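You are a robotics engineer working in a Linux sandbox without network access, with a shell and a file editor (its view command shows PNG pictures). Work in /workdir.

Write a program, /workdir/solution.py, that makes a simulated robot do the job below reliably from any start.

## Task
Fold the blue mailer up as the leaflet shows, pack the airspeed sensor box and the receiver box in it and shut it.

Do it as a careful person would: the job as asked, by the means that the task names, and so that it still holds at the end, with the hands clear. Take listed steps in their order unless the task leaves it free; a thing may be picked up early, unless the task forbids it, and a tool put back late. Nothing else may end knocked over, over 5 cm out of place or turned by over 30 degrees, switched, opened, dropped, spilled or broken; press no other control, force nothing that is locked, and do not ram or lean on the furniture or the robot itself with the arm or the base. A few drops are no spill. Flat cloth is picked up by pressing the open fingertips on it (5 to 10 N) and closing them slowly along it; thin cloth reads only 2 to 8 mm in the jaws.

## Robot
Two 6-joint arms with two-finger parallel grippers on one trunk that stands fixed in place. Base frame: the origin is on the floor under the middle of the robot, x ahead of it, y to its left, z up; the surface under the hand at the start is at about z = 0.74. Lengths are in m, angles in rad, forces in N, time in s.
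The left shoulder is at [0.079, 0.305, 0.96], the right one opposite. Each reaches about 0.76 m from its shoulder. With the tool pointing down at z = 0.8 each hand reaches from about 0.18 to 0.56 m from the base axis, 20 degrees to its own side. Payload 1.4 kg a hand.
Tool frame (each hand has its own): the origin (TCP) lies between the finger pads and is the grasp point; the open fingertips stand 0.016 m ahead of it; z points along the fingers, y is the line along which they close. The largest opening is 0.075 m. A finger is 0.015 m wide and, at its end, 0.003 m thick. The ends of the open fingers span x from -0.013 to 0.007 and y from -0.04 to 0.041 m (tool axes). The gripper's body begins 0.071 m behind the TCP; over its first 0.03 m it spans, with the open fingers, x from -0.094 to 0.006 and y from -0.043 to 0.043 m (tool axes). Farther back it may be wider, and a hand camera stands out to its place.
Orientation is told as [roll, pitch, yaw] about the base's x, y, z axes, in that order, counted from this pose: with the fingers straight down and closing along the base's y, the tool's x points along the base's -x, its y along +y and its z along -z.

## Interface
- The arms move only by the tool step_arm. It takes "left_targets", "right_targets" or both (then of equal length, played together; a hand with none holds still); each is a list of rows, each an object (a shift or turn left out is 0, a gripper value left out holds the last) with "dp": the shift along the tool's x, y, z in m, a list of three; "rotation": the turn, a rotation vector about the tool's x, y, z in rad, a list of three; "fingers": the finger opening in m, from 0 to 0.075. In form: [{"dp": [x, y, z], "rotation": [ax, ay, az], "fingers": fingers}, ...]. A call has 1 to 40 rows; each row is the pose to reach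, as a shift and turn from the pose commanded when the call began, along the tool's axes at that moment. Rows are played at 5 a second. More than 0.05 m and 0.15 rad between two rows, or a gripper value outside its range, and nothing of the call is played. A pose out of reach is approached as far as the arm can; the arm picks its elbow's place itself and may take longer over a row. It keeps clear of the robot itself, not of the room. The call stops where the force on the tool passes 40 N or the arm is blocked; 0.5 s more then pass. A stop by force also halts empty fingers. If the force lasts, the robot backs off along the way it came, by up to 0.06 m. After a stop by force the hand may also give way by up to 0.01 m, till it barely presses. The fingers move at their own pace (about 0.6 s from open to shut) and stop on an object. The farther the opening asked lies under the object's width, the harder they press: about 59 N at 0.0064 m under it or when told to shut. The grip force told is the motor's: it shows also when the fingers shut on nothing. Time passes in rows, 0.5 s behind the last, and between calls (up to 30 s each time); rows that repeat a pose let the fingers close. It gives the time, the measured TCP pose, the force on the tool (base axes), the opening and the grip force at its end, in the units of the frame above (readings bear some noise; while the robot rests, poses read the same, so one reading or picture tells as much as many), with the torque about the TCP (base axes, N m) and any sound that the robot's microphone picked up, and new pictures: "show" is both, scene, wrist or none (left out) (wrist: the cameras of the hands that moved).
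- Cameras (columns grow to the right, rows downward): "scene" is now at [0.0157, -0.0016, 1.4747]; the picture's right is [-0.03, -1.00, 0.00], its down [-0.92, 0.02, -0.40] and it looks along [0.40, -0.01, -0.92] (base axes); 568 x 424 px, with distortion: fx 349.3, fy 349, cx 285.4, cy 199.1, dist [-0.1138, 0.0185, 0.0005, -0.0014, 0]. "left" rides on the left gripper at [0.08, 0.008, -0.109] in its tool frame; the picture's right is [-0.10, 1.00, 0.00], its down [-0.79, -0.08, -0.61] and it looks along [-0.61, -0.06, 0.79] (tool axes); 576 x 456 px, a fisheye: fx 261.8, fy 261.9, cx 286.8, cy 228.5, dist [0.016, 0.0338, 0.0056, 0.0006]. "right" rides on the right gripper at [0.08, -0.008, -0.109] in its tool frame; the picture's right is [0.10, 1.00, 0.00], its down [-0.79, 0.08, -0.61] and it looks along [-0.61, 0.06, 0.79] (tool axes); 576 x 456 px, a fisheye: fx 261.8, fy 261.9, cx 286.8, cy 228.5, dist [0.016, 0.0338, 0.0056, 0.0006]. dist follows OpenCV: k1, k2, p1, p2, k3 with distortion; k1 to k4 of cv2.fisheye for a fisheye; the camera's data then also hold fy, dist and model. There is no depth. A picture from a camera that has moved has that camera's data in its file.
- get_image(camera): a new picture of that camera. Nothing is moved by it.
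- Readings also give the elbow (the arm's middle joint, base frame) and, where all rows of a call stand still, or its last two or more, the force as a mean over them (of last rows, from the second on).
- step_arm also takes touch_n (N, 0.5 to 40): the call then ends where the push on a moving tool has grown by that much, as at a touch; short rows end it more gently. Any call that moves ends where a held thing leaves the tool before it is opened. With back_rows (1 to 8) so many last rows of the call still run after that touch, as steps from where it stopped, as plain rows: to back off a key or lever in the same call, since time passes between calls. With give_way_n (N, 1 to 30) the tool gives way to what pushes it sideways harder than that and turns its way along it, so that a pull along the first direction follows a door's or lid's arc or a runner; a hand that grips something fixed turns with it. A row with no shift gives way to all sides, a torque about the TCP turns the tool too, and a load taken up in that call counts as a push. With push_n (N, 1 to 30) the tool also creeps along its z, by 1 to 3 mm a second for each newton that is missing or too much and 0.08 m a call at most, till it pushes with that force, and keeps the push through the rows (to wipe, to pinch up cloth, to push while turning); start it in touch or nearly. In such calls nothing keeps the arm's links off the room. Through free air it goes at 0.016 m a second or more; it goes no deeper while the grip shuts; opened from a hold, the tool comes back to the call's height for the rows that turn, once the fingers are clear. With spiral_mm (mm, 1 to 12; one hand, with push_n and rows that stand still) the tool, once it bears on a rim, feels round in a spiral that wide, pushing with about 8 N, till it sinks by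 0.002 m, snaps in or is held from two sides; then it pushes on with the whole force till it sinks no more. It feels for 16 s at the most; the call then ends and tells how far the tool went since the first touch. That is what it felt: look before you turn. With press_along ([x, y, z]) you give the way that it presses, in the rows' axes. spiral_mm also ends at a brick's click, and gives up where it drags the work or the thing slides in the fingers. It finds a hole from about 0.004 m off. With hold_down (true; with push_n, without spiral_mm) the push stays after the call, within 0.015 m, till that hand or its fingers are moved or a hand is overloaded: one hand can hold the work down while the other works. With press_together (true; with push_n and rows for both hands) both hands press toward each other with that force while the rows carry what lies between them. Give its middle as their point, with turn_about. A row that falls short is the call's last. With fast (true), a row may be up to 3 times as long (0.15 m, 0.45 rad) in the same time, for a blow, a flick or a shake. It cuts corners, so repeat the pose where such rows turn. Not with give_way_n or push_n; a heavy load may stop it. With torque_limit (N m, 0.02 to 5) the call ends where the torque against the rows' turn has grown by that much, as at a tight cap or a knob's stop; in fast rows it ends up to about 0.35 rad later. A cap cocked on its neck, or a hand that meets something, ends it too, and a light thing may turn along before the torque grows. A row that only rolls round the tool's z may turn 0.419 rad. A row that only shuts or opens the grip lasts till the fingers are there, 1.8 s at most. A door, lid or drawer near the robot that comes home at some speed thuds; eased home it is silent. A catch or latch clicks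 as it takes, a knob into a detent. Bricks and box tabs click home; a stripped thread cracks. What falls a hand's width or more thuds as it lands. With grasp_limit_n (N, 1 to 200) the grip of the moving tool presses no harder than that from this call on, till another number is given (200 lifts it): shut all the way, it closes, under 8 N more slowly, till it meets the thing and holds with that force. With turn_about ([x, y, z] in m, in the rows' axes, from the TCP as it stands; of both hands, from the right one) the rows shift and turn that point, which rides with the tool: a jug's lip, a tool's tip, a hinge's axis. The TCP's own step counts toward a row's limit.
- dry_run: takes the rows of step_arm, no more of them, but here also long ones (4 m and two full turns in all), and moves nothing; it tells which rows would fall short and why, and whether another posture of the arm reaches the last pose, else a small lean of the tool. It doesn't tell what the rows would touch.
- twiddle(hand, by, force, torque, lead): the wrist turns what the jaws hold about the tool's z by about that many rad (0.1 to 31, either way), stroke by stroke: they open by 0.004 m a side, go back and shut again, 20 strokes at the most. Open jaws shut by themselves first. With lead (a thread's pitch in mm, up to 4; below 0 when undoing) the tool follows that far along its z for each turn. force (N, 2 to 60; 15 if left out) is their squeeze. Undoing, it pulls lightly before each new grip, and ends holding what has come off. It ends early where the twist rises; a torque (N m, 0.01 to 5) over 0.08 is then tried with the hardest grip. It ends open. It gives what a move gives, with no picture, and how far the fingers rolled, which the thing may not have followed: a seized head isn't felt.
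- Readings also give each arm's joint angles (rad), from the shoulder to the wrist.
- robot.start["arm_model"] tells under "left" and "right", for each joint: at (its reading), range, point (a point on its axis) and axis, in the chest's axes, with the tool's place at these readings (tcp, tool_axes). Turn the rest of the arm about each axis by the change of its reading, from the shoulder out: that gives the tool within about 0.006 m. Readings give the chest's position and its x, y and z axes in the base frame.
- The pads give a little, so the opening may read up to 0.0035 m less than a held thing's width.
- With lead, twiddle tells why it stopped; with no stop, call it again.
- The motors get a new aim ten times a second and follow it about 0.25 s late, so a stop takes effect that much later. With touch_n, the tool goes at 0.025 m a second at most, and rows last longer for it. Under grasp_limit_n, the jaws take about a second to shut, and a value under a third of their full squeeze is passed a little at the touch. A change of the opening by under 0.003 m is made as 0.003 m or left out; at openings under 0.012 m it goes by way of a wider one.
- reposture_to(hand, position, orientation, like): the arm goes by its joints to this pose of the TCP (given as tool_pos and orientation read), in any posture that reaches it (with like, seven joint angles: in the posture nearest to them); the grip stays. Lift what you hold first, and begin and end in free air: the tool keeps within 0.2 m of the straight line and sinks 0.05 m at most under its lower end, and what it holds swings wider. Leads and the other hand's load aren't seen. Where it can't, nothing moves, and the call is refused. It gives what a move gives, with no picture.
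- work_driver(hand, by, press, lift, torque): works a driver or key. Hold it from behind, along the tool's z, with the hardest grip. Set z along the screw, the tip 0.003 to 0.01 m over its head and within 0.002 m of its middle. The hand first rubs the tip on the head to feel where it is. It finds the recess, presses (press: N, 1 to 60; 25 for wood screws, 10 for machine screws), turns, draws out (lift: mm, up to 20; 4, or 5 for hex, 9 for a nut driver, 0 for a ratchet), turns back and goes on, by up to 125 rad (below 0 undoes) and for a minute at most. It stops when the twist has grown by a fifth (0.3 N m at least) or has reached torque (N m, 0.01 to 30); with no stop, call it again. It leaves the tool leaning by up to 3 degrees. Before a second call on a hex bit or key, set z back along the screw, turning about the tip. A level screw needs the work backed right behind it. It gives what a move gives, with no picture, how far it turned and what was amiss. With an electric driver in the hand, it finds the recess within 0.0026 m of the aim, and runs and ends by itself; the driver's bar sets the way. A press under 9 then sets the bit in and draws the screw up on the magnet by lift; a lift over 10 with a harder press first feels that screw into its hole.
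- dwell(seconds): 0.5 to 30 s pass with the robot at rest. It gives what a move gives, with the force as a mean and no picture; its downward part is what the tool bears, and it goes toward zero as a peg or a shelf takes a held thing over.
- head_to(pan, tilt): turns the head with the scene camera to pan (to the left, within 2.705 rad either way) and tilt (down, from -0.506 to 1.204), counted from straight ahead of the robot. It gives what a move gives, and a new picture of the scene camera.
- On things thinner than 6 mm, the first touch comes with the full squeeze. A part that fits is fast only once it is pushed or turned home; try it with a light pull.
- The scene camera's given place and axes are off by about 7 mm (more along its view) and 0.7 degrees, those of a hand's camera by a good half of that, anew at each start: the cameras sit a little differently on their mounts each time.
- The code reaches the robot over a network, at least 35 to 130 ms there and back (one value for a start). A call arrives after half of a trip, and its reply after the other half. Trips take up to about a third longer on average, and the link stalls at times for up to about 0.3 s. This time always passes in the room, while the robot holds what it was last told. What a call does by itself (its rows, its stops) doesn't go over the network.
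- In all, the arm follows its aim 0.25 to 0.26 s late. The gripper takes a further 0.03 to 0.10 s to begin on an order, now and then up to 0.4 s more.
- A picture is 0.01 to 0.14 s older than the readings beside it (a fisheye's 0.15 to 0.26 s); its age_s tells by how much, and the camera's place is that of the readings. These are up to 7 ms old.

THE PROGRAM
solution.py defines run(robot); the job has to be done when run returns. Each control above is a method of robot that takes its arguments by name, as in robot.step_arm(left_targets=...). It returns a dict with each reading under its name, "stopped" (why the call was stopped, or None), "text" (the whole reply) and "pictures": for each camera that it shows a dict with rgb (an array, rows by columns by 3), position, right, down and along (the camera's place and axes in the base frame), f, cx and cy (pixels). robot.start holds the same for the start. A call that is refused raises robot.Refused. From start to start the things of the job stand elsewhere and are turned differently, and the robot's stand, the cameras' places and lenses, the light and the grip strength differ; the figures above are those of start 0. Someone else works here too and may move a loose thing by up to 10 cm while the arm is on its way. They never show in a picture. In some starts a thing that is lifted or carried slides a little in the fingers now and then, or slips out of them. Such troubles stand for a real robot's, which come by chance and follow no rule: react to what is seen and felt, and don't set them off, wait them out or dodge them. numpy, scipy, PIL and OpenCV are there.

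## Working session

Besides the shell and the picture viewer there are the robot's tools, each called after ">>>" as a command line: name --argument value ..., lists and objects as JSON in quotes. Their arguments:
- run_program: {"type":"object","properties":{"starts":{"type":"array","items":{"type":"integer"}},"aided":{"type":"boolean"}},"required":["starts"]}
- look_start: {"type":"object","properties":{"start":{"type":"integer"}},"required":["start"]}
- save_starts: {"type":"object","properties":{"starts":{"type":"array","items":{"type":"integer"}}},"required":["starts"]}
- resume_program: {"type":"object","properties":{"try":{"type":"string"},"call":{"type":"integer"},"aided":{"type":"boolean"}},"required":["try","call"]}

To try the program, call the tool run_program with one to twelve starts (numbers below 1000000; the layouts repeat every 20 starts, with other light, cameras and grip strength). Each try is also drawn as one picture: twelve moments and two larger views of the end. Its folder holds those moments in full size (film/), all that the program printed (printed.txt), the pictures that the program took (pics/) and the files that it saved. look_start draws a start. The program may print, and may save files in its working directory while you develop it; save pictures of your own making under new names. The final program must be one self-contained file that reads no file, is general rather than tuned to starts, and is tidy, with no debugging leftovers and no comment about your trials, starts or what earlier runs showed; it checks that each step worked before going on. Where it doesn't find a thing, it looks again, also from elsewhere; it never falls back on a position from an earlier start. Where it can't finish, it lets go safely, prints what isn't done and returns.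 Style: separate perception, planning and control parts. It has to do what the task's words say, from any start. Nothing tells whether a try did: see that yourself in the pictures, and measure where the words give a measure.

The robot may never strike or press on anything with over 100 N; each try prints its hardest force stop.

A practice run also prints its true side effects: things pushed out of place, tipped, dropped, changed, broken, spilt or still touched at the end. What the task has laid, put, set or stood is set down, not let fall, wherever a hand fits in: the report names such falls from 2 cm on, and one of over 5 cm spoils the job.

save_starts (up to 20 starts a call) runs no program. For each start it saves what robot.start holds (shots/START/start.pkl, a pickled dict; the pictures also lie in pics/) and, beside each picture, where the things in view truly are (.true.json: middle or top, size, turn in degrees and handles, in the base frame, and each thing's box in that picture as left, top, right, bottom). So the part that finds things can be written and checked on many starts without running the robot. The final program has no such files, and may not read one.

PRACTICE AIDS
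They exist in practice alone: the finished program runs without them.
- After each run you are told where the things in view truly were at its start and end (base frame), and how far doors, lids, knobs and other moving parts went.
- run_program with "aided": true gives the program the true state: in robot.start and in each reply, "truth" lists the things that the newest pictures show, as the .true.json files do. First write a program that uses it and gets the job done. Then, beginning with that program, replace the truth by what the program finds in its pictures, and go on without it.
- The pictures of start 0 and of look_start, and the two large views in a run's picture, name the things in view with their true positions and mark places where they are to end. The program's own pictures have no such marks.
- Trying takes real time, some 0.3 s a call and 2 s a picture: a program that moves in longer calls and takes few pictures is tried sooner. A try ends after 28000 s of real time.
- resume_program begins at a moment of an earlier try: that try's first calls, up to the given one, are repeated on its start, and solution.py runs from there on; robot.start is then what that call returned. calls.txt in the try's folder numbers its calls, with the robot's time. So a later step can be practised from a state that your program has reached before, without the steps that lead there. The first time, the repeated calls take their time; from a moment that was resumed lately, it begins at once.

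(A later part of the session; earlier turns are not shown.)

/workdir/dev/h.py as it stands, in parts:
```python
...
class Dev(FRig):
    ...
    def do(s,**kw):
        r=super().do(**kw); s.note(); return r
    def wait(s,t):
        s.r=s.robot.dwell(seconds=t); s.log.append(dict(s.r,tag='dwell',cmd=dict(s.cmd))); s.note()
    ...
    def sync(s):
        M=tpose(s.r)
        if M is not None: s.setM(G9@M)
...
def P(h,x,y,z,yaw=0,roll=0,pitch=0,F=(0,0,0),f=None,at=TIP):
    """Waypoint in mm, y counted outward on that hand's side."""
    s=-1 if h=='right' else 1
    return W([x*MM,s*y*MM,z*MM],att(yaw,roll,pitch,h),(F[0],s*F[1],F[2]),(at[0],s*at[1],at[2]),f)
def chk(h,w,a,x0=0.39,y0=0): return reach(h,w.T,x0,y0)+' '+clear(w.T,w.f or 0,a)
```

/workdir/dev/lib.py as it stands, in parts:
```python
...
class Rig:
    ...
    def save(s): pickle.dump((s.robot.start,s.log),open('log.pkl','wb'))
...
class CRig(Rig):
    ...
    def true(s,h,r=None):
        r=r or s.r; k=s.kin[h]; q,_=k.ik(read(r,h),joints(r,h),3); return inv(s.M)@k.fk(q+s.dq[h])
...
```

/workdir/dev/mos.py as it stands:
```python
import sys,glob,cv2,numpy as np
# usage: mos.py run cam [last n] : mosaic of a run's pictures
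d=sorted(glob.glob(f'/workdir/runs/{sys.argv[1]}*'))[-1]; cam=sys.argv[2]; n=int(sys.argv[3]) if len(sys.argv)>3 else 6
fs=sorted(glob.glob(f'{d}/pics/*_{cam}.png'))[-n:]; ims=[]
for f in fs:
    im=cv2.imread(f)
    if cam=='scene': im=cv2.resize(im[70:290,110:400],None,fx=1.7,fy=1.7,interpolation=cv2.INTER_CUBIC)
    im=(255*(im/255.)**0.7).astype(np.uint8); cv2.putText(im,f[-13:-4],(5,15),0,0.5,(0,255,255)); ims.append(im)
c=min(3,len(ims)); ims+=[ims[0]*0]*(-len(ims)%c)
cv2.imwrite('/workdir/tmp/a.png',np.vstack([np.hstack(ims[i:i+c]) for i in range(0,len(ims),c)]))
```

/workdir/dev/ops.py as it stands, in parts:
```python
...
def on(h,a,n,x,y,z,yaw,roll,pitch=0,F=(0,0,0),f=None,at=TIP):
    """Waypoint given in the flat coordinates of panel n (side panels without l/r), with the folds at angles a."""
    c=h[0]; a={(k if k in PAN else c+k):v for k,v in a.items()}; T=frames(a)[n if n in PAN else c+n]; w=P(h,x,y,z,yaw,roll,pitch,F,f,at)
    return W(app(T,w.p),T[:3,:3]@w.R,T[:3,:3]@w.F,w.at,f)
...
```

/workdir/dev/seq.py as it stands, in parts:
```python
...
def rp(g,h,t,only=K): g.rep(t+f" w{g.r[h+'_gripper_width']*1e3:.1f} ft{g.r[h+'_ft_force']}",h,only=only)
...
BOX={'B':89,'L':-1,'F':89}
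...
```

```bash
cd /workdir; cat >> dev/seq.py <<'E'
def tentw(h,L,T,r=38,y=10,roll=None,f=None,pitch=20,F=(0,0,0),gap=0):
    """Front fingertip on the tuck, r from the crease; symmetric pinch across the crease unless roll and f are given."""
    a={'B':89.3,'L':L,'T':T}; p=on(h,a,'T',229.2+r,y,-gap,0,0).p; q=on(h,a,'L',229.2-r,y,-gap,0,0).p; d=q-p
    R=att(90,np.degrees(np.arctan2(-d[2],d[0])) if roll is None else roll,pitch,h); f=np.linalg.norm(d) if f is None else f
    return W(p,R,F,(0.002,-np.sign(R[0,1])*f/2,0.012),f)
def lidw(h,L,a=25,y=20,F=0,gap=0,roll=0):
    p=on(h,{'B':89.3,'L':L},'L',229.2-a,y,-gap,0,0).p
    return W(p,att(90,roll,20,h),(0,0,-F),(0.002,0,0.012),0)
E
cat > solution.py <<'E'
import sys; sys.path.insert(0,'/workdir/dev')
from seq import *
def run(robot):
    g=Dev(robot,'073',179); h='left'; k=('B','L','T','lW','rW','F')
    try:
        g.sync(); w=tentw(h,1,49,roll=0,f=0.06,gap=8)
        g.do(left=[P(h,-40,90,270,90,-20,35,f=0.06),W(w.p+[0,0,0.04],w.R,at=w.at),w]); rp(g,h,'at',k)
        for L,T,ro in ((1,55,0),(3,72,4),(6,92,8),(10,108,12),(15,118,15)):
            g.do(left=[tentw(h,L,T,roll=ro,f=0.06,F=(0,0,-2.5))]); rp(g,h,str((L,T)),k)
        g.do(left=[tentw(h,15,122,F=(0,0,-2))],hold=4,grasp_limit_n=8,show='both'); rp(g,h,'pinch',k)
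        for L in (30,45,57,64,69):
            g.do(left=[tentw(h,L,122,F=(0,0,-1.2))],show='both' if L in (57,69) else 'none'); rp(g,h,str(L),k)
        w=g.w[h]; g.do(left=[W(w.p,w.R,at=w.at,f=0.06)],hold=2); rp(g,h,'open',k)
        g.do(left=[W(w.p-0.07*w.R[:,2],w.R,at=w.at)],show='both'); rp(g,h,'off',k)
    finally: g.save()
E
python dev/mock.py; cat > tmp/t5.py <<'E'
import sys; sys.path.insert(0,'/workdir/dev')
from seq import *
h='left'; B={**BOX,'lW':100,'rW':96}
for L,T,ro in ((1,49,0),(6,92,8),(15,118,15)): print(L,T,chk(h,tentw(h,L,T,roll=ro,f=0.06),{**B,'L':L,'T':T},0.41))
for L in (15,45,64,69): w=tentw(h,L,122); print(L,w.p,w.f,chk(h,w,{**B,'L':L,'T':122},0.41))
E
python tmp/t5.py
```

```text
mock ok 14 calls 633 s
1 49 m0.03(j4) ch283 fin-/T:3
6 92 m0.03(j4) ch263 fin-/T:7
15 118 m-0.16(j4) ch257 fin-/T:4
15 [0.0028 0.01   0.1441] 0.03911954237728406 m0.02(j4) ch249 fin+/L:3 fin-/T:3
45 [-0.0299  0.01    0.1062] 0.039119542377284044 m1.05(j4) ch166 fin+/L:3 fin-/T:3
64 [-0.0388  0.01    0.0756] 0.039119542377284065 m0.90(j3) ch106 fin+/L:3 fin-/T:3
69 [-0.0394  0.01    0.0672] 0.03911954237728405 m0.82(j3) ch86 fin+/L:3 fin-/T:3
```

```bash
cd /workdir; sed -i 's/f=None,pitch=20,F=(0,0,0),gap=0/f=None,pitch=32,F=(0,0,0),gap=0/' dev/seq.py; python tmp/t5.py
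```

```text
1 49 m0.38(j4) ch279 fin-/T:3
6 92 m0.36(j4) ch260 fin-/T:6
15 118 m0.29(j4) ch253 fin-/T:4
15 [0.0028 0.01   0.1441] 0.03911954237728406 m0.33(j4) ch245 fin+/L:3 fin-/T:3
45 [-0.0299  0.01    0.1062] 0.039119542377284044 m1.11(j3) ch166 fin+/L:3 fin-/T:3
64 [-0.0388  0.01    0.0756] 0.039119542377284065 m0.74(j3) ch103 fin+/L:3 fin-/T:3
69 [-0.0394  0.01    0.0672] 0.03911954237728405 m0.67(j3) ch86 fin+/L:3 fin-/T:3
```

>>> resume_program --try "073_start9" --call 179 --aided true

```text
start 9: the program ran to its end; ended at 634 s after 14 calls; force stops 0; side effects: spares flap is still touched; picture: runs/074_start9/film.png
truly, at the start (base frame, m): blue mailer middle [0.315, -0.036, 0.741], turned -68.0 degrees; airspeed sensor box middle [0.467, 0.218, 0.749], turned -48.0 degrees; blue mailer inside top [0.319, -0.035, 0.743], turned -68.0 degrees; receiver box middle [0.572, -0.236, 0.749], turned -75.0 degrees; carbon tube middle [0.367, 0.462, 0.759], turned 0.0 degrees; spruce stringer middle [0.367, 0.422, 0.758], turned 0.0 degrees; leading edge strip middle [0.367, 0.375, 0.765], turned 0.0 degrees; battery pack middle [0.357, -0.465, 0.75], turned -86.0 degrees; strip holder middle [0.367, 0.38, 0.75], turned -90.0 degrees; trailing edge strip middle [0.367, 0.312, 0.76], turned 0.0 degrees; clamp bar middle [0.337, -0.615, 0.746], turned -90.0 degrees; autopilot middle [0.462, -0.465, 0.748], turned -180.0 degrees; satellite antenna middle [0.552, -0.465, 0.773], turned -90.0 degrees; peg strip middle [0.337, -0.765, 0.749], turned -90.0 degrees; blue mailer right inner wall middle [0.387, -0.217, 0.741], turned to 0.0 degrees (shut 90.0, open 0.0); antenna holder middle [0.552, -0.465, 0.75], turned -90.0 degrees
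truly, at the end (base frame, m): blue mailer middle [0.417, 0.016, 0.741], turned -84.0 degrees; airspeed sensor box middle [0.49, 0.224, 0.749], turned -59.0 degrees; blue mailer inside top [0.421, 0.016, 0.743], turned -84.0 degrees; receiver box middle [0.577, -0.218, 0.749], turned -75.0 degrees; blue mailer tuck flap middle [0.366, 0.01, 0.875], turned to 54.7 degrees (shut 90.0, open 0.0); blue mailer left lid wing middle [0.408, 0.093, 0.826], turned to 99.6 degrees (shut 90.0, open 0.0); blue mailer lid middle [0.432, 0.017, 0.842], turned to 45.2 degrees (shut 90.0, open 0.0); blue mailer left wall top middle [0.408, 0.105, 0.805], turned to 82.3 degrees (shut 90.0, open 0.0); blue mailer front wall middle [0.361, 0.01, 0.773], turned to 89.5 degrees (shut 90.0, open 0.0); blue mailer left front ear middle [0.376, 0.102, 0.772], turned to 89.5 degrees (shut 90.0, open 0.0); blue mailer left inner wall middle [0.408, 0.102, 0.774], turned to 97.0 degrees (shut 90.0, open 0.0); blue mailer left outer wall middle [0.407, 0.109, 0.773], turned to 89.6 degrees (shut 90.0, open 0.0); blue mailer right lid wing middle [0.425, -0.064, 0.826], turned to 95.7 degrees (shut 90.0, open 0.0); blue mailer right wall top middle [0.427, -0.074, 0.805], turned to 80.8 degrees (shut 90.0, open 0.0); blue mailer back wall middle [0.473, 0.022, 0.773], turned to 91.2 degrees (shut 90.0, open 0.0); blue mailer right inner wall middle [0.426, -0.07, 0.775], turned to 98.4 degrees (shut 90.0, open 0.0)
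truly, parts that move: blue mailer right inner wall turns from 90 (shut) to 0 (open) degrees: 0 at the start, 0 to 98.4 on the way, 98.4 at the end; blue mailer left inner wall turns from 90 (shut) to 0 (open) degrees: 97 at the start, 97 to 97 on the way, 97 at the end; blue mailer left outer wall turns from 90 (shut) to 0 (open) degrees: 89.6 at the start, 89.6 to 89.6 on the way, 89.6 at the end; blue mailer front wall turns from 90 (shut) to 0 (open) degrees: 89.4 at the start, 89.4 to 89.5 on the way, 89.5 at the end; blue mailer left wall top turns from 90 (shut) to 0 (open) degrees: 82.3 at the start, 82.3 to 82.3 on the way, 82.3 at the end; blue mailer back wall turns from 90 (shut) to 0 (open) degrees: 89.1 at the start, 88.3 to 91.2 on the way, 91.2 at the end; blue mailer left lid wing turns from 90 (shut) to 0 (open) degrees: 99.8 at the start, 99.6 to 99.8 on the way, 99.6 at the end; blue mailer lid turns from 90 (shut) to 0 (open) degrees: -1.5 at the start, -5.2 to 75.3 on the way, 45.2 at the end
180 at w59.8 ft[-2.2, 1.0, -0.8] err [ 0.4 -1.3 -2.3] B=89 F=89 L=0.8 T=49 lW=100 rW=96 box 0,0,0.0
181 (1, 55) w59.8 ft[2.4, -0.9, 2.3] err [ 0.5 -0.6 -5.3] B=90 F=90 L=4.3 T=58 lW=100 rW=96 box -0,0,-0.0
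182 (3, 72) w59.8 ft[-0.4, 0.3, 2.4] err [ 1.3 -0.   0.6] B=91 F=90 L=7.3 T=63 lW=100 rW=96 box -0,0,-0.0
183 (6, 92) w60.1 ft[3.7, -1.8, 4.7] err [-1.2  0.8  5. ] B=91 F=90 L=11 T=76 lW=100 rW=96 box -0,0,-0.0
184 (10, 108) w60.1 ft[-5.2, 2.0, 3.4] err [-2.8  0.8  7.9] B=91 F=90 L=14 T=91 lW=100 rW=96 box -0,0,-0.0
185 (15, 118) w60.1 ft[-1.6, 2.2, 4.8] err [-7.3  0.6  8.8] B=91 F=90 L=20 T=98 lW=100 rW=96 box -0,0,-0.0
186 pinch w40.3 ft[-5.5, 2.3, 2.5] err [-6.5  0.5  5. ] B=91 F=90 L=26 T=94 lW=100 rW=96 box 11,-1,-0.5
187 30 w37.4 ft[-1.4, -0.1, 3.7] err [-5.5 -1.5  3.8] B=91 F=90 L=40 T=97 lW=100 rW=96 box 13,-1,-0.3
188 45 w37.4 ft[-0.4, -0.1, 1.5] err [-2.8 -2.2  1.6] B=91 F=90 L=56 T=84 lW=100 rW=96 box 22,-2,-0.3
189 57 w40.3 ft[0.1, 0.5, 1.7] err [-0.8 -1.9 -2.2] B=91 F=90 L=69 T=72 lW=100 box 30,-2,-0.8
190 64 w40.3 ft[-0.6, 0.3, 1.0] err [-0.8 -1.   1. ] B=91 F=90 L=72 T=71 lW=100 box 31,-1,-1.3
191 69 w40.3 ft[0.2, 0.3, 2.4] err [-1.7 -1.   1.2] B=91 F=90 L=75 T=69 lW=100 box 33,-1,-1.3
192 open w60.5 ft[-0.2, 0.6, 0.2] err [-0.2 -0.3  1.8] B=91 F=90 L=74 T=68 lW=100 box 34,-1,-1.3
193 off w60.5 ft[1.2, -0.2, 0.2] err [ 4.9 -1.5  0.5] B=91 F=90 L=45 T=55 lW=100 rW=96 box 8,17,5.3
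```

```bash
cd /workdir; python dev/mos.py 074 left 4; cp tmp/a.png tmp/b.png; python dev/mos.py 074 scene 4
```

```text
(no output)
```

View /workdir/tmp/b.png

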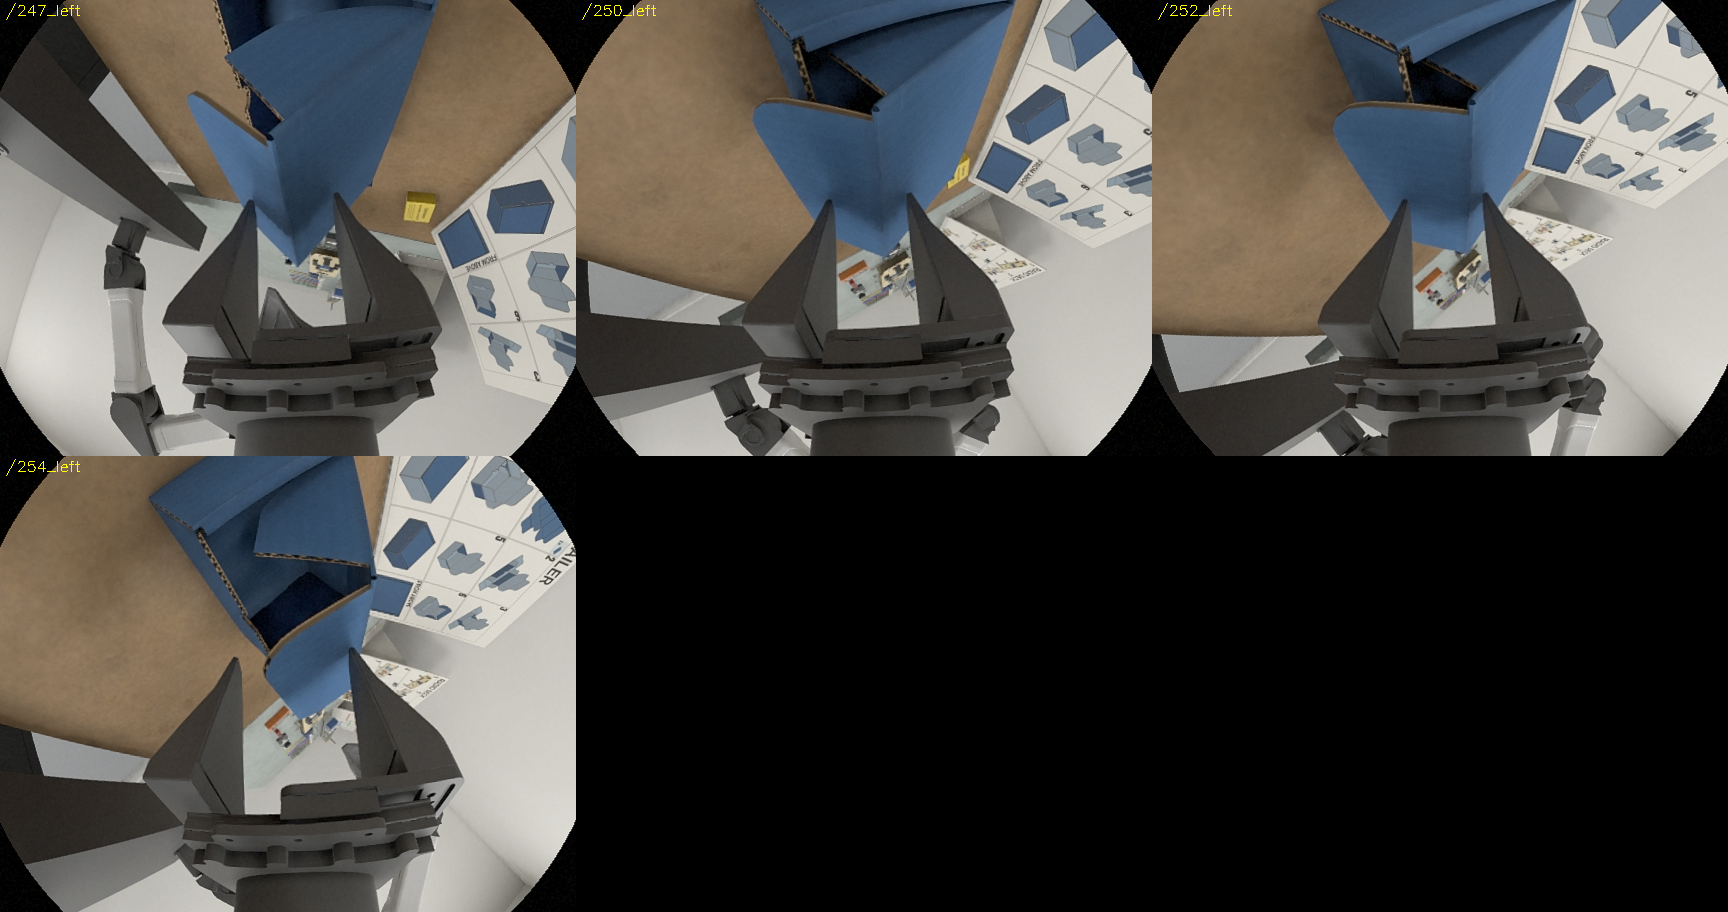

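```bash
cd /workdir; cat > solution.py <<'E'
import sys; sys.path.insert(0,'/workdir/dev')
from seq import *
def run(robot):
    g=Dev(robot,'073',179); h='left'; k=('B','L','T','lW','rW','F')
    try:
        g.sync(); w=tentw(h,1,49,r=50,roll=0,f=0.06,gap=8)
        g.do(left=[P(h,-40,90,270,90,-20,35,f=0.06),W(w.p+[0,0,0.04],w.R,at=w.at),w],grasp_limit_n=200); rp(g,h,'at',k)
        ws=[tentw(h,L,T,r=50,roll=ro,f=f,F=(0,0,-F)) for L,T,ro,f,F in ((1,55,0,.06,0),(4,75,4,.06,1.5),(8,97,8,.06,2.5),(12,120,14,.056,2.5))]
        g.do(left=ws+[tentw(h,15,124,r=48,F=(0,0,-2.5))],hold=0,show='wrist'); rp(g,h,'pinch',k)
        g.do(left=[tentw(h,L,124,r=r,F=(0,0,-2)) for L,r in ((30,47),(45,46),(57,45))],hold=0,show='wrist'); rp(g,h,'57',k)
        g.do(left=[tentw(h,L,124,r=r,F=(0,0,-2)) for L,r in ((67,45),)],hold=0,show='wrist'); rp(g,h,'67',k)
        w=g.w[h]; g.do(left=[W(w.p,w.R,at=w.at,f=0.06)],hold=2); rp(g,h,'open',k)
        g.do(left=[W(w.p-0.07*w.R[:,2],w.R,at=w.at)],show='both'); rp(g,h,'off',k)
    finally: g.save()
E
python dev/mock.py
```

```text
mock ok 6 calls 625 s
```

>>> resume_program --try "073_start9" --call 179 --aided true

```text
start 9: the program ran to its end; ended at 626 s after 6 calls; force stops 0; side effects: spares lid is still touched; picture: runs/075_start9/film.png
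truly, at the start (base frame, m): blue mailer middle [0.315, -0.036, 0.741], turned -68.0 degrees; airspeed sensor box middle [0.467, 0.218, 0.749], turned -48.0 degrees; blue mailer inside top [0.319, -0.035, 0.743], turned -68.0 degrees; receiver box middle [0.572, -0.236, 0.749], turned -75.0 degrees; carbon tube middle [0.367, 0.462, 0.759], turned 0.0 degrees; spruce stringer middle [0.367, 0.422, 0.758], turned 0.0 degrees; leading edge strip middle [0.367, 0.375, 0.765], turned 0.0 degrees; battery pack middle [0.357, -0.465, 0.75], turned -86.0 degrees; strip holder middle [0.367, 0.38, 0.75], turned -90.0 degrees; trailing edge strip middle [0.367, 0.312, 0.76], turned 0.0 degrees; clamp bar middle [0.337, -0.615, 0.746], turned -90.0 degrees; autopilot middle [0.462, -0.465, 0.748], turned -180.0 degrees; satellite antenna middle [0.552, -0.465, 0.773], turned -90.0 degrees; peg strip middle [0.337, -0.765, 0.749], turned -90.0 degrees; blue mailer right inner wall middle [0.387, -0.217, 0.741], turned to 0.0 degrees (shut 90.0, open 0.0); antenna holder middle [0.552, -0.465, 0.75], turned -90.0 degrees
truly, at the end (base frame, m): blue mailer middle [0.388, 0.029, 0.741], turned -76.0 degrees; airspeed sensor box middle [0.49, 0.224, 0.749], turned -59.0 degrees; blue mailer inside top [0.391, 0.03, 0.743], turned -76.0 degrees; receiver box middle [0.577, -0.218, 0.749], turned -75.0 degrees; blue mailer tuck flap middle [0.348, 0.019, 0.883], turned to 63.8 degrees (shut 90.0, open 0.0); blue mailer lid middle [0.408, 0.034, 0.847], turned to 38.1 degrees (shut 90.0, open 0.0); blue mailer left lid wing middle [0.371, 0.105, 0.833], turned to 99.6 degrees (shut 90.0, open 0.0); blue mailer left wall top middle [0.365, 0.116, 0.805], turned to 82.3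 degrees (shut 90.0, open 0.0); blue mailer front wall middle [0.333, 0.015, 0.773], turned to 89.4 degrees (shut 90.0, open 0.0); blue mailer left front ear middle [0.334, 0.108, 0.772], turned to 89.5 degrees (shut 90.0, open 0.0); blue mailer left inner wall middle [0.366, 0.113, 0.774], turned to 97.0 degrees (shut 90.0, open 0.0); blue mailer right lid wing middle [0.41, -0.047, 0.833], turned to 95.7 degrees (shut 90.0, open 0.0); blue mailer left outer wall middle [0.364, 0.12, 0.773], turned to 89.6 degrees (shut 90.0, open 0.0); blue mailer back wall middle [0.442, 0.043, 0.773], turned to 91.0 degrees (shut 90.0, open 0.0); blue mailer right wall top middle [0.41, -0.058, 0.805], turned to 80.8 degrees (shut 90.0, open 0.0); blue mailer right inner wall middle [0.409, -0.055, 0.775], turned to 98.5 degrees (shut 90.0, open 0.0)
truly, parts that move: blue mailer right inner wall turns from 90 (shut) to 0 (open) degrees: 0 at the start, 0 to 98.5 on the way, 98.5 at the end; blue mailer tuck flap turns from 90 (shut) to 0 (open) degrees: 49.3 at the start, 49.3 to 115.4 on the way, 63.8 at the end; blue mailer left lid wing turns from 90 (shut) to 0 (open) degrees: 99.8 at the start, 99.6 to 99.8 on the way, 99.6 at the end; blue mailer lid turns from 90 (shut) to 0 (open) degrees: 0.8 at the start, 0.8 to 69.8 on the way, 38.1 at the end; blue mailer left wall top turns from 90 (shut) to 0 (open) degrees: 82.3 at the start, 82.3 to 82.3 on the way, 82.3 at the end; blue mailer right lid wing turns from 90 (shut) to 0 (open) degrees: 95.8 at the start, 95.7 to 95.8 on the way, 95.7 at the end; blue mailer left inner wall turns from 90 (shut) to 0 (open) degrees: 97 at the start, 97 to 97 on the way, 97 at the end; blue mailer right wall top turns from 90 (shut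) to 0 (open) degrees: 80.8 at the start, 80.8 to 80.8 on the way, 80.8 at the end
180 at w59.8 ft[2.6, -1.2, 1.1] err [ 0.5 -1.5 -1.9] B=89 F=89 L=0.8 T=49 lW=100 rW=96 box 0,0,0.0
181 pinch w47.2 ft[1.2, -0.6, 5.0] err [-2.6 -0.1  7.3] B=91 F=90 L=16 T=115 lW=100 rW=96 box 0,-0,0.2
182 57 w43.2 ft[-1.1, 0.7, 1.6] err [ 0.3 -4.7  1.4] B=91 F=90 L=62 T=114 lW=100 rW=96 box 13,-3,-0.2
183 67 w43.2 ft[-0.5, 0.0, 2.3] err [-0.6 -3.9  3. ] B=91 F=90 L=70 T=111 lW=100 rW=96 box 15,-2,0.1
184 open w60.5 ft[0.3, -0.7, 1.0] err [ 4.6 -5.8  9.8] B=91 F=89 L=60 T=104 lW=100 rW=96 box 23,-2,-0.5
185 off w60.5 ft[1.0, -0.5, -0.3] err [ 2.9 -2.3  2. ] B=91 F=89 L=38 T=64 lW=100 rW=96 box -21,31,13.7
```

```bash
cd /workdir; cat >> dev/seq.py <<'E'
def rearw(h,L,roll,f,a=45,y=10,pitch=32,F=0,gap=0):
    p=on(h,{'B':89.3,'L':L},'L',229.2-a,y,-gap,0,0).p; R=att(90,roll,pitch,h)
    return W(p,R,(0,0,-F),(0.002,np.sign(R[0,1])*f/2,0.012),f)
E
cat > solution.py <<'E'
import sys; sys.path.insert(0,'/workdir/dev')
from seq import *
def run(robot):
    g=Dev(robot,'075',180); h='left'; k=('B','L','T','lW','rW','F')
    try:
        ws=[tentw(h,L,T,r=50,roll=ro,f=f,F=(0,0,-F)) for L,T,ro,f,F in ((1,55,0,.06,0),(4,75,4,.06,1.5),(8,97,8,.06,2.5),(12,120,14,.056,2.5))]
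        ws+=[tentw(h,15,124,r=48,F=(0,0,-2.5))]+[tentw(h,L,124,r=r,F=(0,0,-2)) for L,r in ((30,47),(45,46),(57,45),(65,45))]
        g.do(left=ws,hold=0); rp(g,h,'65',k)
        g.do(left=[rearw(h,67,-25,0.046,F=2),rearw(h,70,-10,0.052,F=2)],hold=0,show='wrist'); rp(g,h,'70',k)
        g.do(left=[rearw(h,78,5,0.052,F=2),rearw(h,88,10,0.04,F=3)],hold=0); rp(g,h,'88',k)
        g.do(left=[rearw(h,90,10,0.04,F=6)],hold=3); rp(g,h,'6N',k)
        g.do(left=[rearw(h,90,10,0.04,F=0),rearw(h,90,10,0.04,gap=60)],show='both'); rp(g,h,'off',k)
        g.wait(20); rp(g,h,'wait',k)
    finally: g.save()
E
python dev/mock.py
```

```text
mock ok 6 calls 648 s
```

>>> resume_program --try "075_start9" --call 180 --aided true

```text
start 9: the program ran to its end; ended at 650 s after 6 calls; force stops 0; side effects: none; picture: runs/076_start9/film.png
truly, at the start (base frame, m): blue mailer middle [0.315, -0.036, 0.741], turned -68.0 degrees; airspeed sensor box middle [0.467, 0.218, 0.749], turned -48.0 degrees; blue mailer inside top [0.319, -0.035, 0.743], turned -68.0 degrees; receiver box middle [0.572, -0.236, 0.749], turned -75.0 degrees; carbon tube middle [0.367, 0.462, 0.759], turned 0.0 degrees; spruce stringer middle [0.367, 0.422, 0.758], turned 0.0 degrees; leading edge strip middle [0.367, 0.375, 0.765], turned 0.0 degrees; battery pack middle [0.357, -0.465, 0.75], turned -86.0 degrees; strip holder middle [0.367, 0.38, 0.75], turned -90.0 degrees; trailing edge strip middle [0.367, 0.312, 0.76], turned 0.0 degrees; clamp bar middle [0.337, -0.615, 0.746], turned -90.0 degrees; autopilot middle [0.462, -0.465, 0.748], turned -180.0 degrees; satellite antenna middle [0.552, -0.465, 0.773], turned -90.0 degrees; peg strip middle [0.337, -0.765,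 0.749], turned -90.0 degrees; blue mailer right inner wall middle [0.387, -0.217, 0.741], turned to 0.0 degrees (shut 90.0, open 0.0); antenna holder middle [0.552, -0.465, 0.75], turned -90.0 degrees
truly, at the end (base frame, m): airspeed sensor box middle [0.49, 0.224, 0.749], turned -59.0 degrees; receiver box middle [0.577, -0.218, 0.749], turned -75.0 degrees; blue mailer lid middle [0.418, 0.0, 0.802], turned to 91.2 degrees (shut 90.0, open 0.0); blue mailer front wall middle [0.361, -0.002, 0.773], turned to 89.2 degrees (shut 90.0, open 0.0); blue mailer tuck flap middle [0.364, -0.002, 0.772], turned to 88.4 degrees (shut 90.0, open 0.0); blue mailer left wall top middle [0.415, 0.09, 0.805], turned to 82.3 degrees (shut 90.0, open 0.0); blue mailer left lid wing middle [0.417, 0.078, 0.779], turned to 99.6 degrees (shut 90.0, open 0.0); blue mailer left front ear middle [0.383, 0.089, 0.772], turned to 89.5 degrees (shut 90.0, open 0.0); blue mailer left inner wall middle [0.415, 0.086, 0.774], turned to 97.0 degrees (shut 90.0, open 0.0); blue mailer right wall top middle [0.421, -0.091, 0.805], turned to 80.8 degrees (shut 90.0, open 0.0); blue mailer left outer wall middle [0.415, 0.093, 0.773], turned to 89.6 degrees (shut 90.0, open 0.0); blue mailer back wall middle [0.474, 0.001, 0.773], turned to 91.2 degrees (shut 90.0, open 0.0); blue mailer right inner wall middle [0.42, -0.087, 0.775], turned to 98.5 degrees (shut 90.0, open 0.0); blue mailer right outer wall middle [0.421, -0.094, 0.773], turned to 89.6 degrees (shut 90.0, open 0.0); battery pack middle [0.357, -0.465, 0.75], turned -86.0 degrees; autopilot middle [0.462, -0.465, 0.748], turned -180.0 degrees
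truly, parts that move: blue mailer right inner wall turns from 90 (shut) to 0 (open) degrees: 0 at the start, 0 to 98.5 on the way, 98.5 at the end; blue mailer tuck flap turns from 90 (shut) to 0 (open) degrees: 49.3 at the start, 49.3 to 110.6 on the way, 88.4 at the end; blue mailer left lid wing turns from 90 (shut) to 0 (open) degrees: 99.8 at the start, 99.6 to 99.8 on the way, 99.6 at the end; blue mailer lid turns from 90 (shut) to 0 (open) degrees: 0.8 at the start, 0.8 to 91.2 on the way, 91.2 at the end; blue mailer left wall top turns from 90 (shut) to 0 (open) degrees: 82.3 at the start, 82.3 to 82.3 on the way, 82.3 at the end; blue mailer right lid wing turns from 90 (shut) to 0 (open) degrees: 95.8 at the start, 95.7 to 95.8 on the way, 95.7 at the end; blue mailer left inner wall turns from 90 (shut) to 0 (open) degrees: 97 at the start, 97 to 97 on the way, 97 at the end; blue mailer right wall top turns from 90 (shut) to 0 (open) degrees: 80.8 at the start, 80.8 to 80.8 on the way, 80.8 at the end
181 65 w43.6 ft[0.8, -2.6, 0.6] err [ 0.3 -3.5  1.7] B=91 F=90 L=69 T=111 lW=100 rW=96 box 16,-1,0.1
182 70 w52.9 ft[0.1, 0.0, 1.1] err [ 4.1 -1.2  4.3] B=91 F=89 L=70 T=103 lW=100 rW=96 box 15,0,0.4
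183 88 w40.0 ft[-3.3, 1.6, 1.4] err [ 0.2 -0.5  0.2] B=91 F=89 L=89 T=91 lW=100 rW=96 box 9,0,0.7
184 6N w40.0 ft[0.4, -0.6, 4.9] err [-0.7  0.1 -1.2] B=91 F=89 L=91 T=88 lW=100 rW=96 box 8,1,0.7
185 off w40.0 ft[0.7, -0.7, -0.8] err [-1.   1.4 -3.4] B=91 F=89 L=91 T=88 lW=100 rW=96 box 8,1,0.7
186 wait w40.0 ft[0.6, 0.2, 0.3] err [-0.6  1.3 -2.8] B=91 F=89 L=91 T=88 lW=100 rW=96 box 8,1,0.7
```

```bash
cd /workdir
python - <<'E'
import json,glob,cv2,numpy as np,pickle
ims=[]
for s in range(20):
    im=cv2.imread(f'shots/{s}/pics/000_right.png'); im=cv2.resize(im,None,fx=0.55,fy=0.55,interpolation=cv2.INTER_AREA); cv2.putText(im,str(s),(5,18),0,0.6,(0,255,255),2); ims.append(im)
cv2.imwrite('tmp/a.png',np.vstack([np.hstack(ims[i:i+5]) for i in range(0,20,5)]))
for s in range(20):
    T={}
    for f in glob.glob(f'shots/{s}/pics/*.true.json'):
        for t in json.load(open(f))['things']: T[t['name']]=t
    g=lambda n:(T[n]['centre'][:2]+[T[n]['yaw']]) if n in T else None
    m=g('blue mailer'); 
    print(s,m and m[:2]+[(m[2]+180)%180-90],g('airspeed sensor box'),g('receiver box'),g('strip holder') and g('strip holder')[:2],{n:T[n]['size'] for n in('blue mailer','receiver box','airspeed sensor box') if n in T and T[n]['size'] not in ([0.186,0.113,0.003],[0.064,0.042,0.018],[0.076,0.048,0.019])})
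E
```

```text
0 [0.315, -0.169, 15.0] [0.493, 0.107, -1.0] [0.515, -0.366, -86.0] [0.367, 0.33] {}
1 [0.238, -0.03, 0.0] [0.468, 0.168, -36.0] [0.489, -0.219, 60.0] [0.317, 0.38] {}
2 [0.246, 0.1, 23.0] [0.509, 0.387, 153.0] [0.483, -0.153, 66.0] None {}
3 [0.306, 0.028, -12.0] [0.511, 0.203, -154.0] [0.5, -0.211, -60.0] [0.367, 0.48] {}
4 [0.261, 0.084, -3.0] [0.381, 0.366, -81.0] [0.45, -0.15, 39.0] None {}
5 [0.263, 0.073, -24.0] [0.463, 0.262, -119.0] [0.35, -0.213, 40.0] None {}
6 [0.351, -0.069, 26.0] [0.612, 0.164, 10.0] [0.599, -0.231, 15.0] [0.417, 0.43] {}
7 [0.422, 0.048, 7.0] [0.621, 0.273, 85.0] [0.667, -0.115, 167.0] [0.467, 0.48] {}
8 [0.273, 0.013, -7.0] [0.512, 0.215, 42.0] [0.42, -0.215, 17.0] [0.317, 0.43] {}
9 [0.315, -0.036, 22.0] [0.467, 0.218, -48.0] [0.572, -0.236, -75.0] [0.367, 0.38] {}
10 [0.247, -0.039, 8.0] [0.432, 0.213, 91.0] [0.446, -0.272, 84.0] None {}
11 [0.281, -0.11, -16.0] [0.466, 0.136, -101.0] [0.516, -0.346, -24.0] [0.317, 0.33] {}
12 [0.314, -0.046, -38.0] [0.536, 0.044, 97.0] [0.479, -0.325, -4.0] [0.367, 0.38] {}
13 [0.303, -0.125, 23.0] [0.562, 0.166, -163.0] [0.518, -0.35, 142.0] [0.367, 0.38] {}
14 [0.28, 0.036, 31.0] [0.553, 0.279, -20.0] [0.566, -0.058, -102.0] [0.367, 0.48] {}
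15 [0.323, -0.009, -19.0] [0.541, 0.203, -103.0] [0.473, -0.257, -79.0] [0.367, 0.48] {}
16 [0.33, 0.063, -22.0] [0.54, 0.311, 151.0] [0.476, -0.178, 22.0] None {}
17 [0.272, -0.145, -2.0] [0.479, 0.151, 46.0] [0.523, -0.323, 115.0] [0.367, 0.33] {}
18 [0.402, -0.087, 27.0] [0.616, 0.204, -25.0] [0.595, -0.215, 33.0] [0.467, 0.38] {}
19 [0.287, 0.049, -9.0] [0.513, 0.283, 126.0] [0.457, -0.19, 178.0] [0.367, 0.48] {}
```

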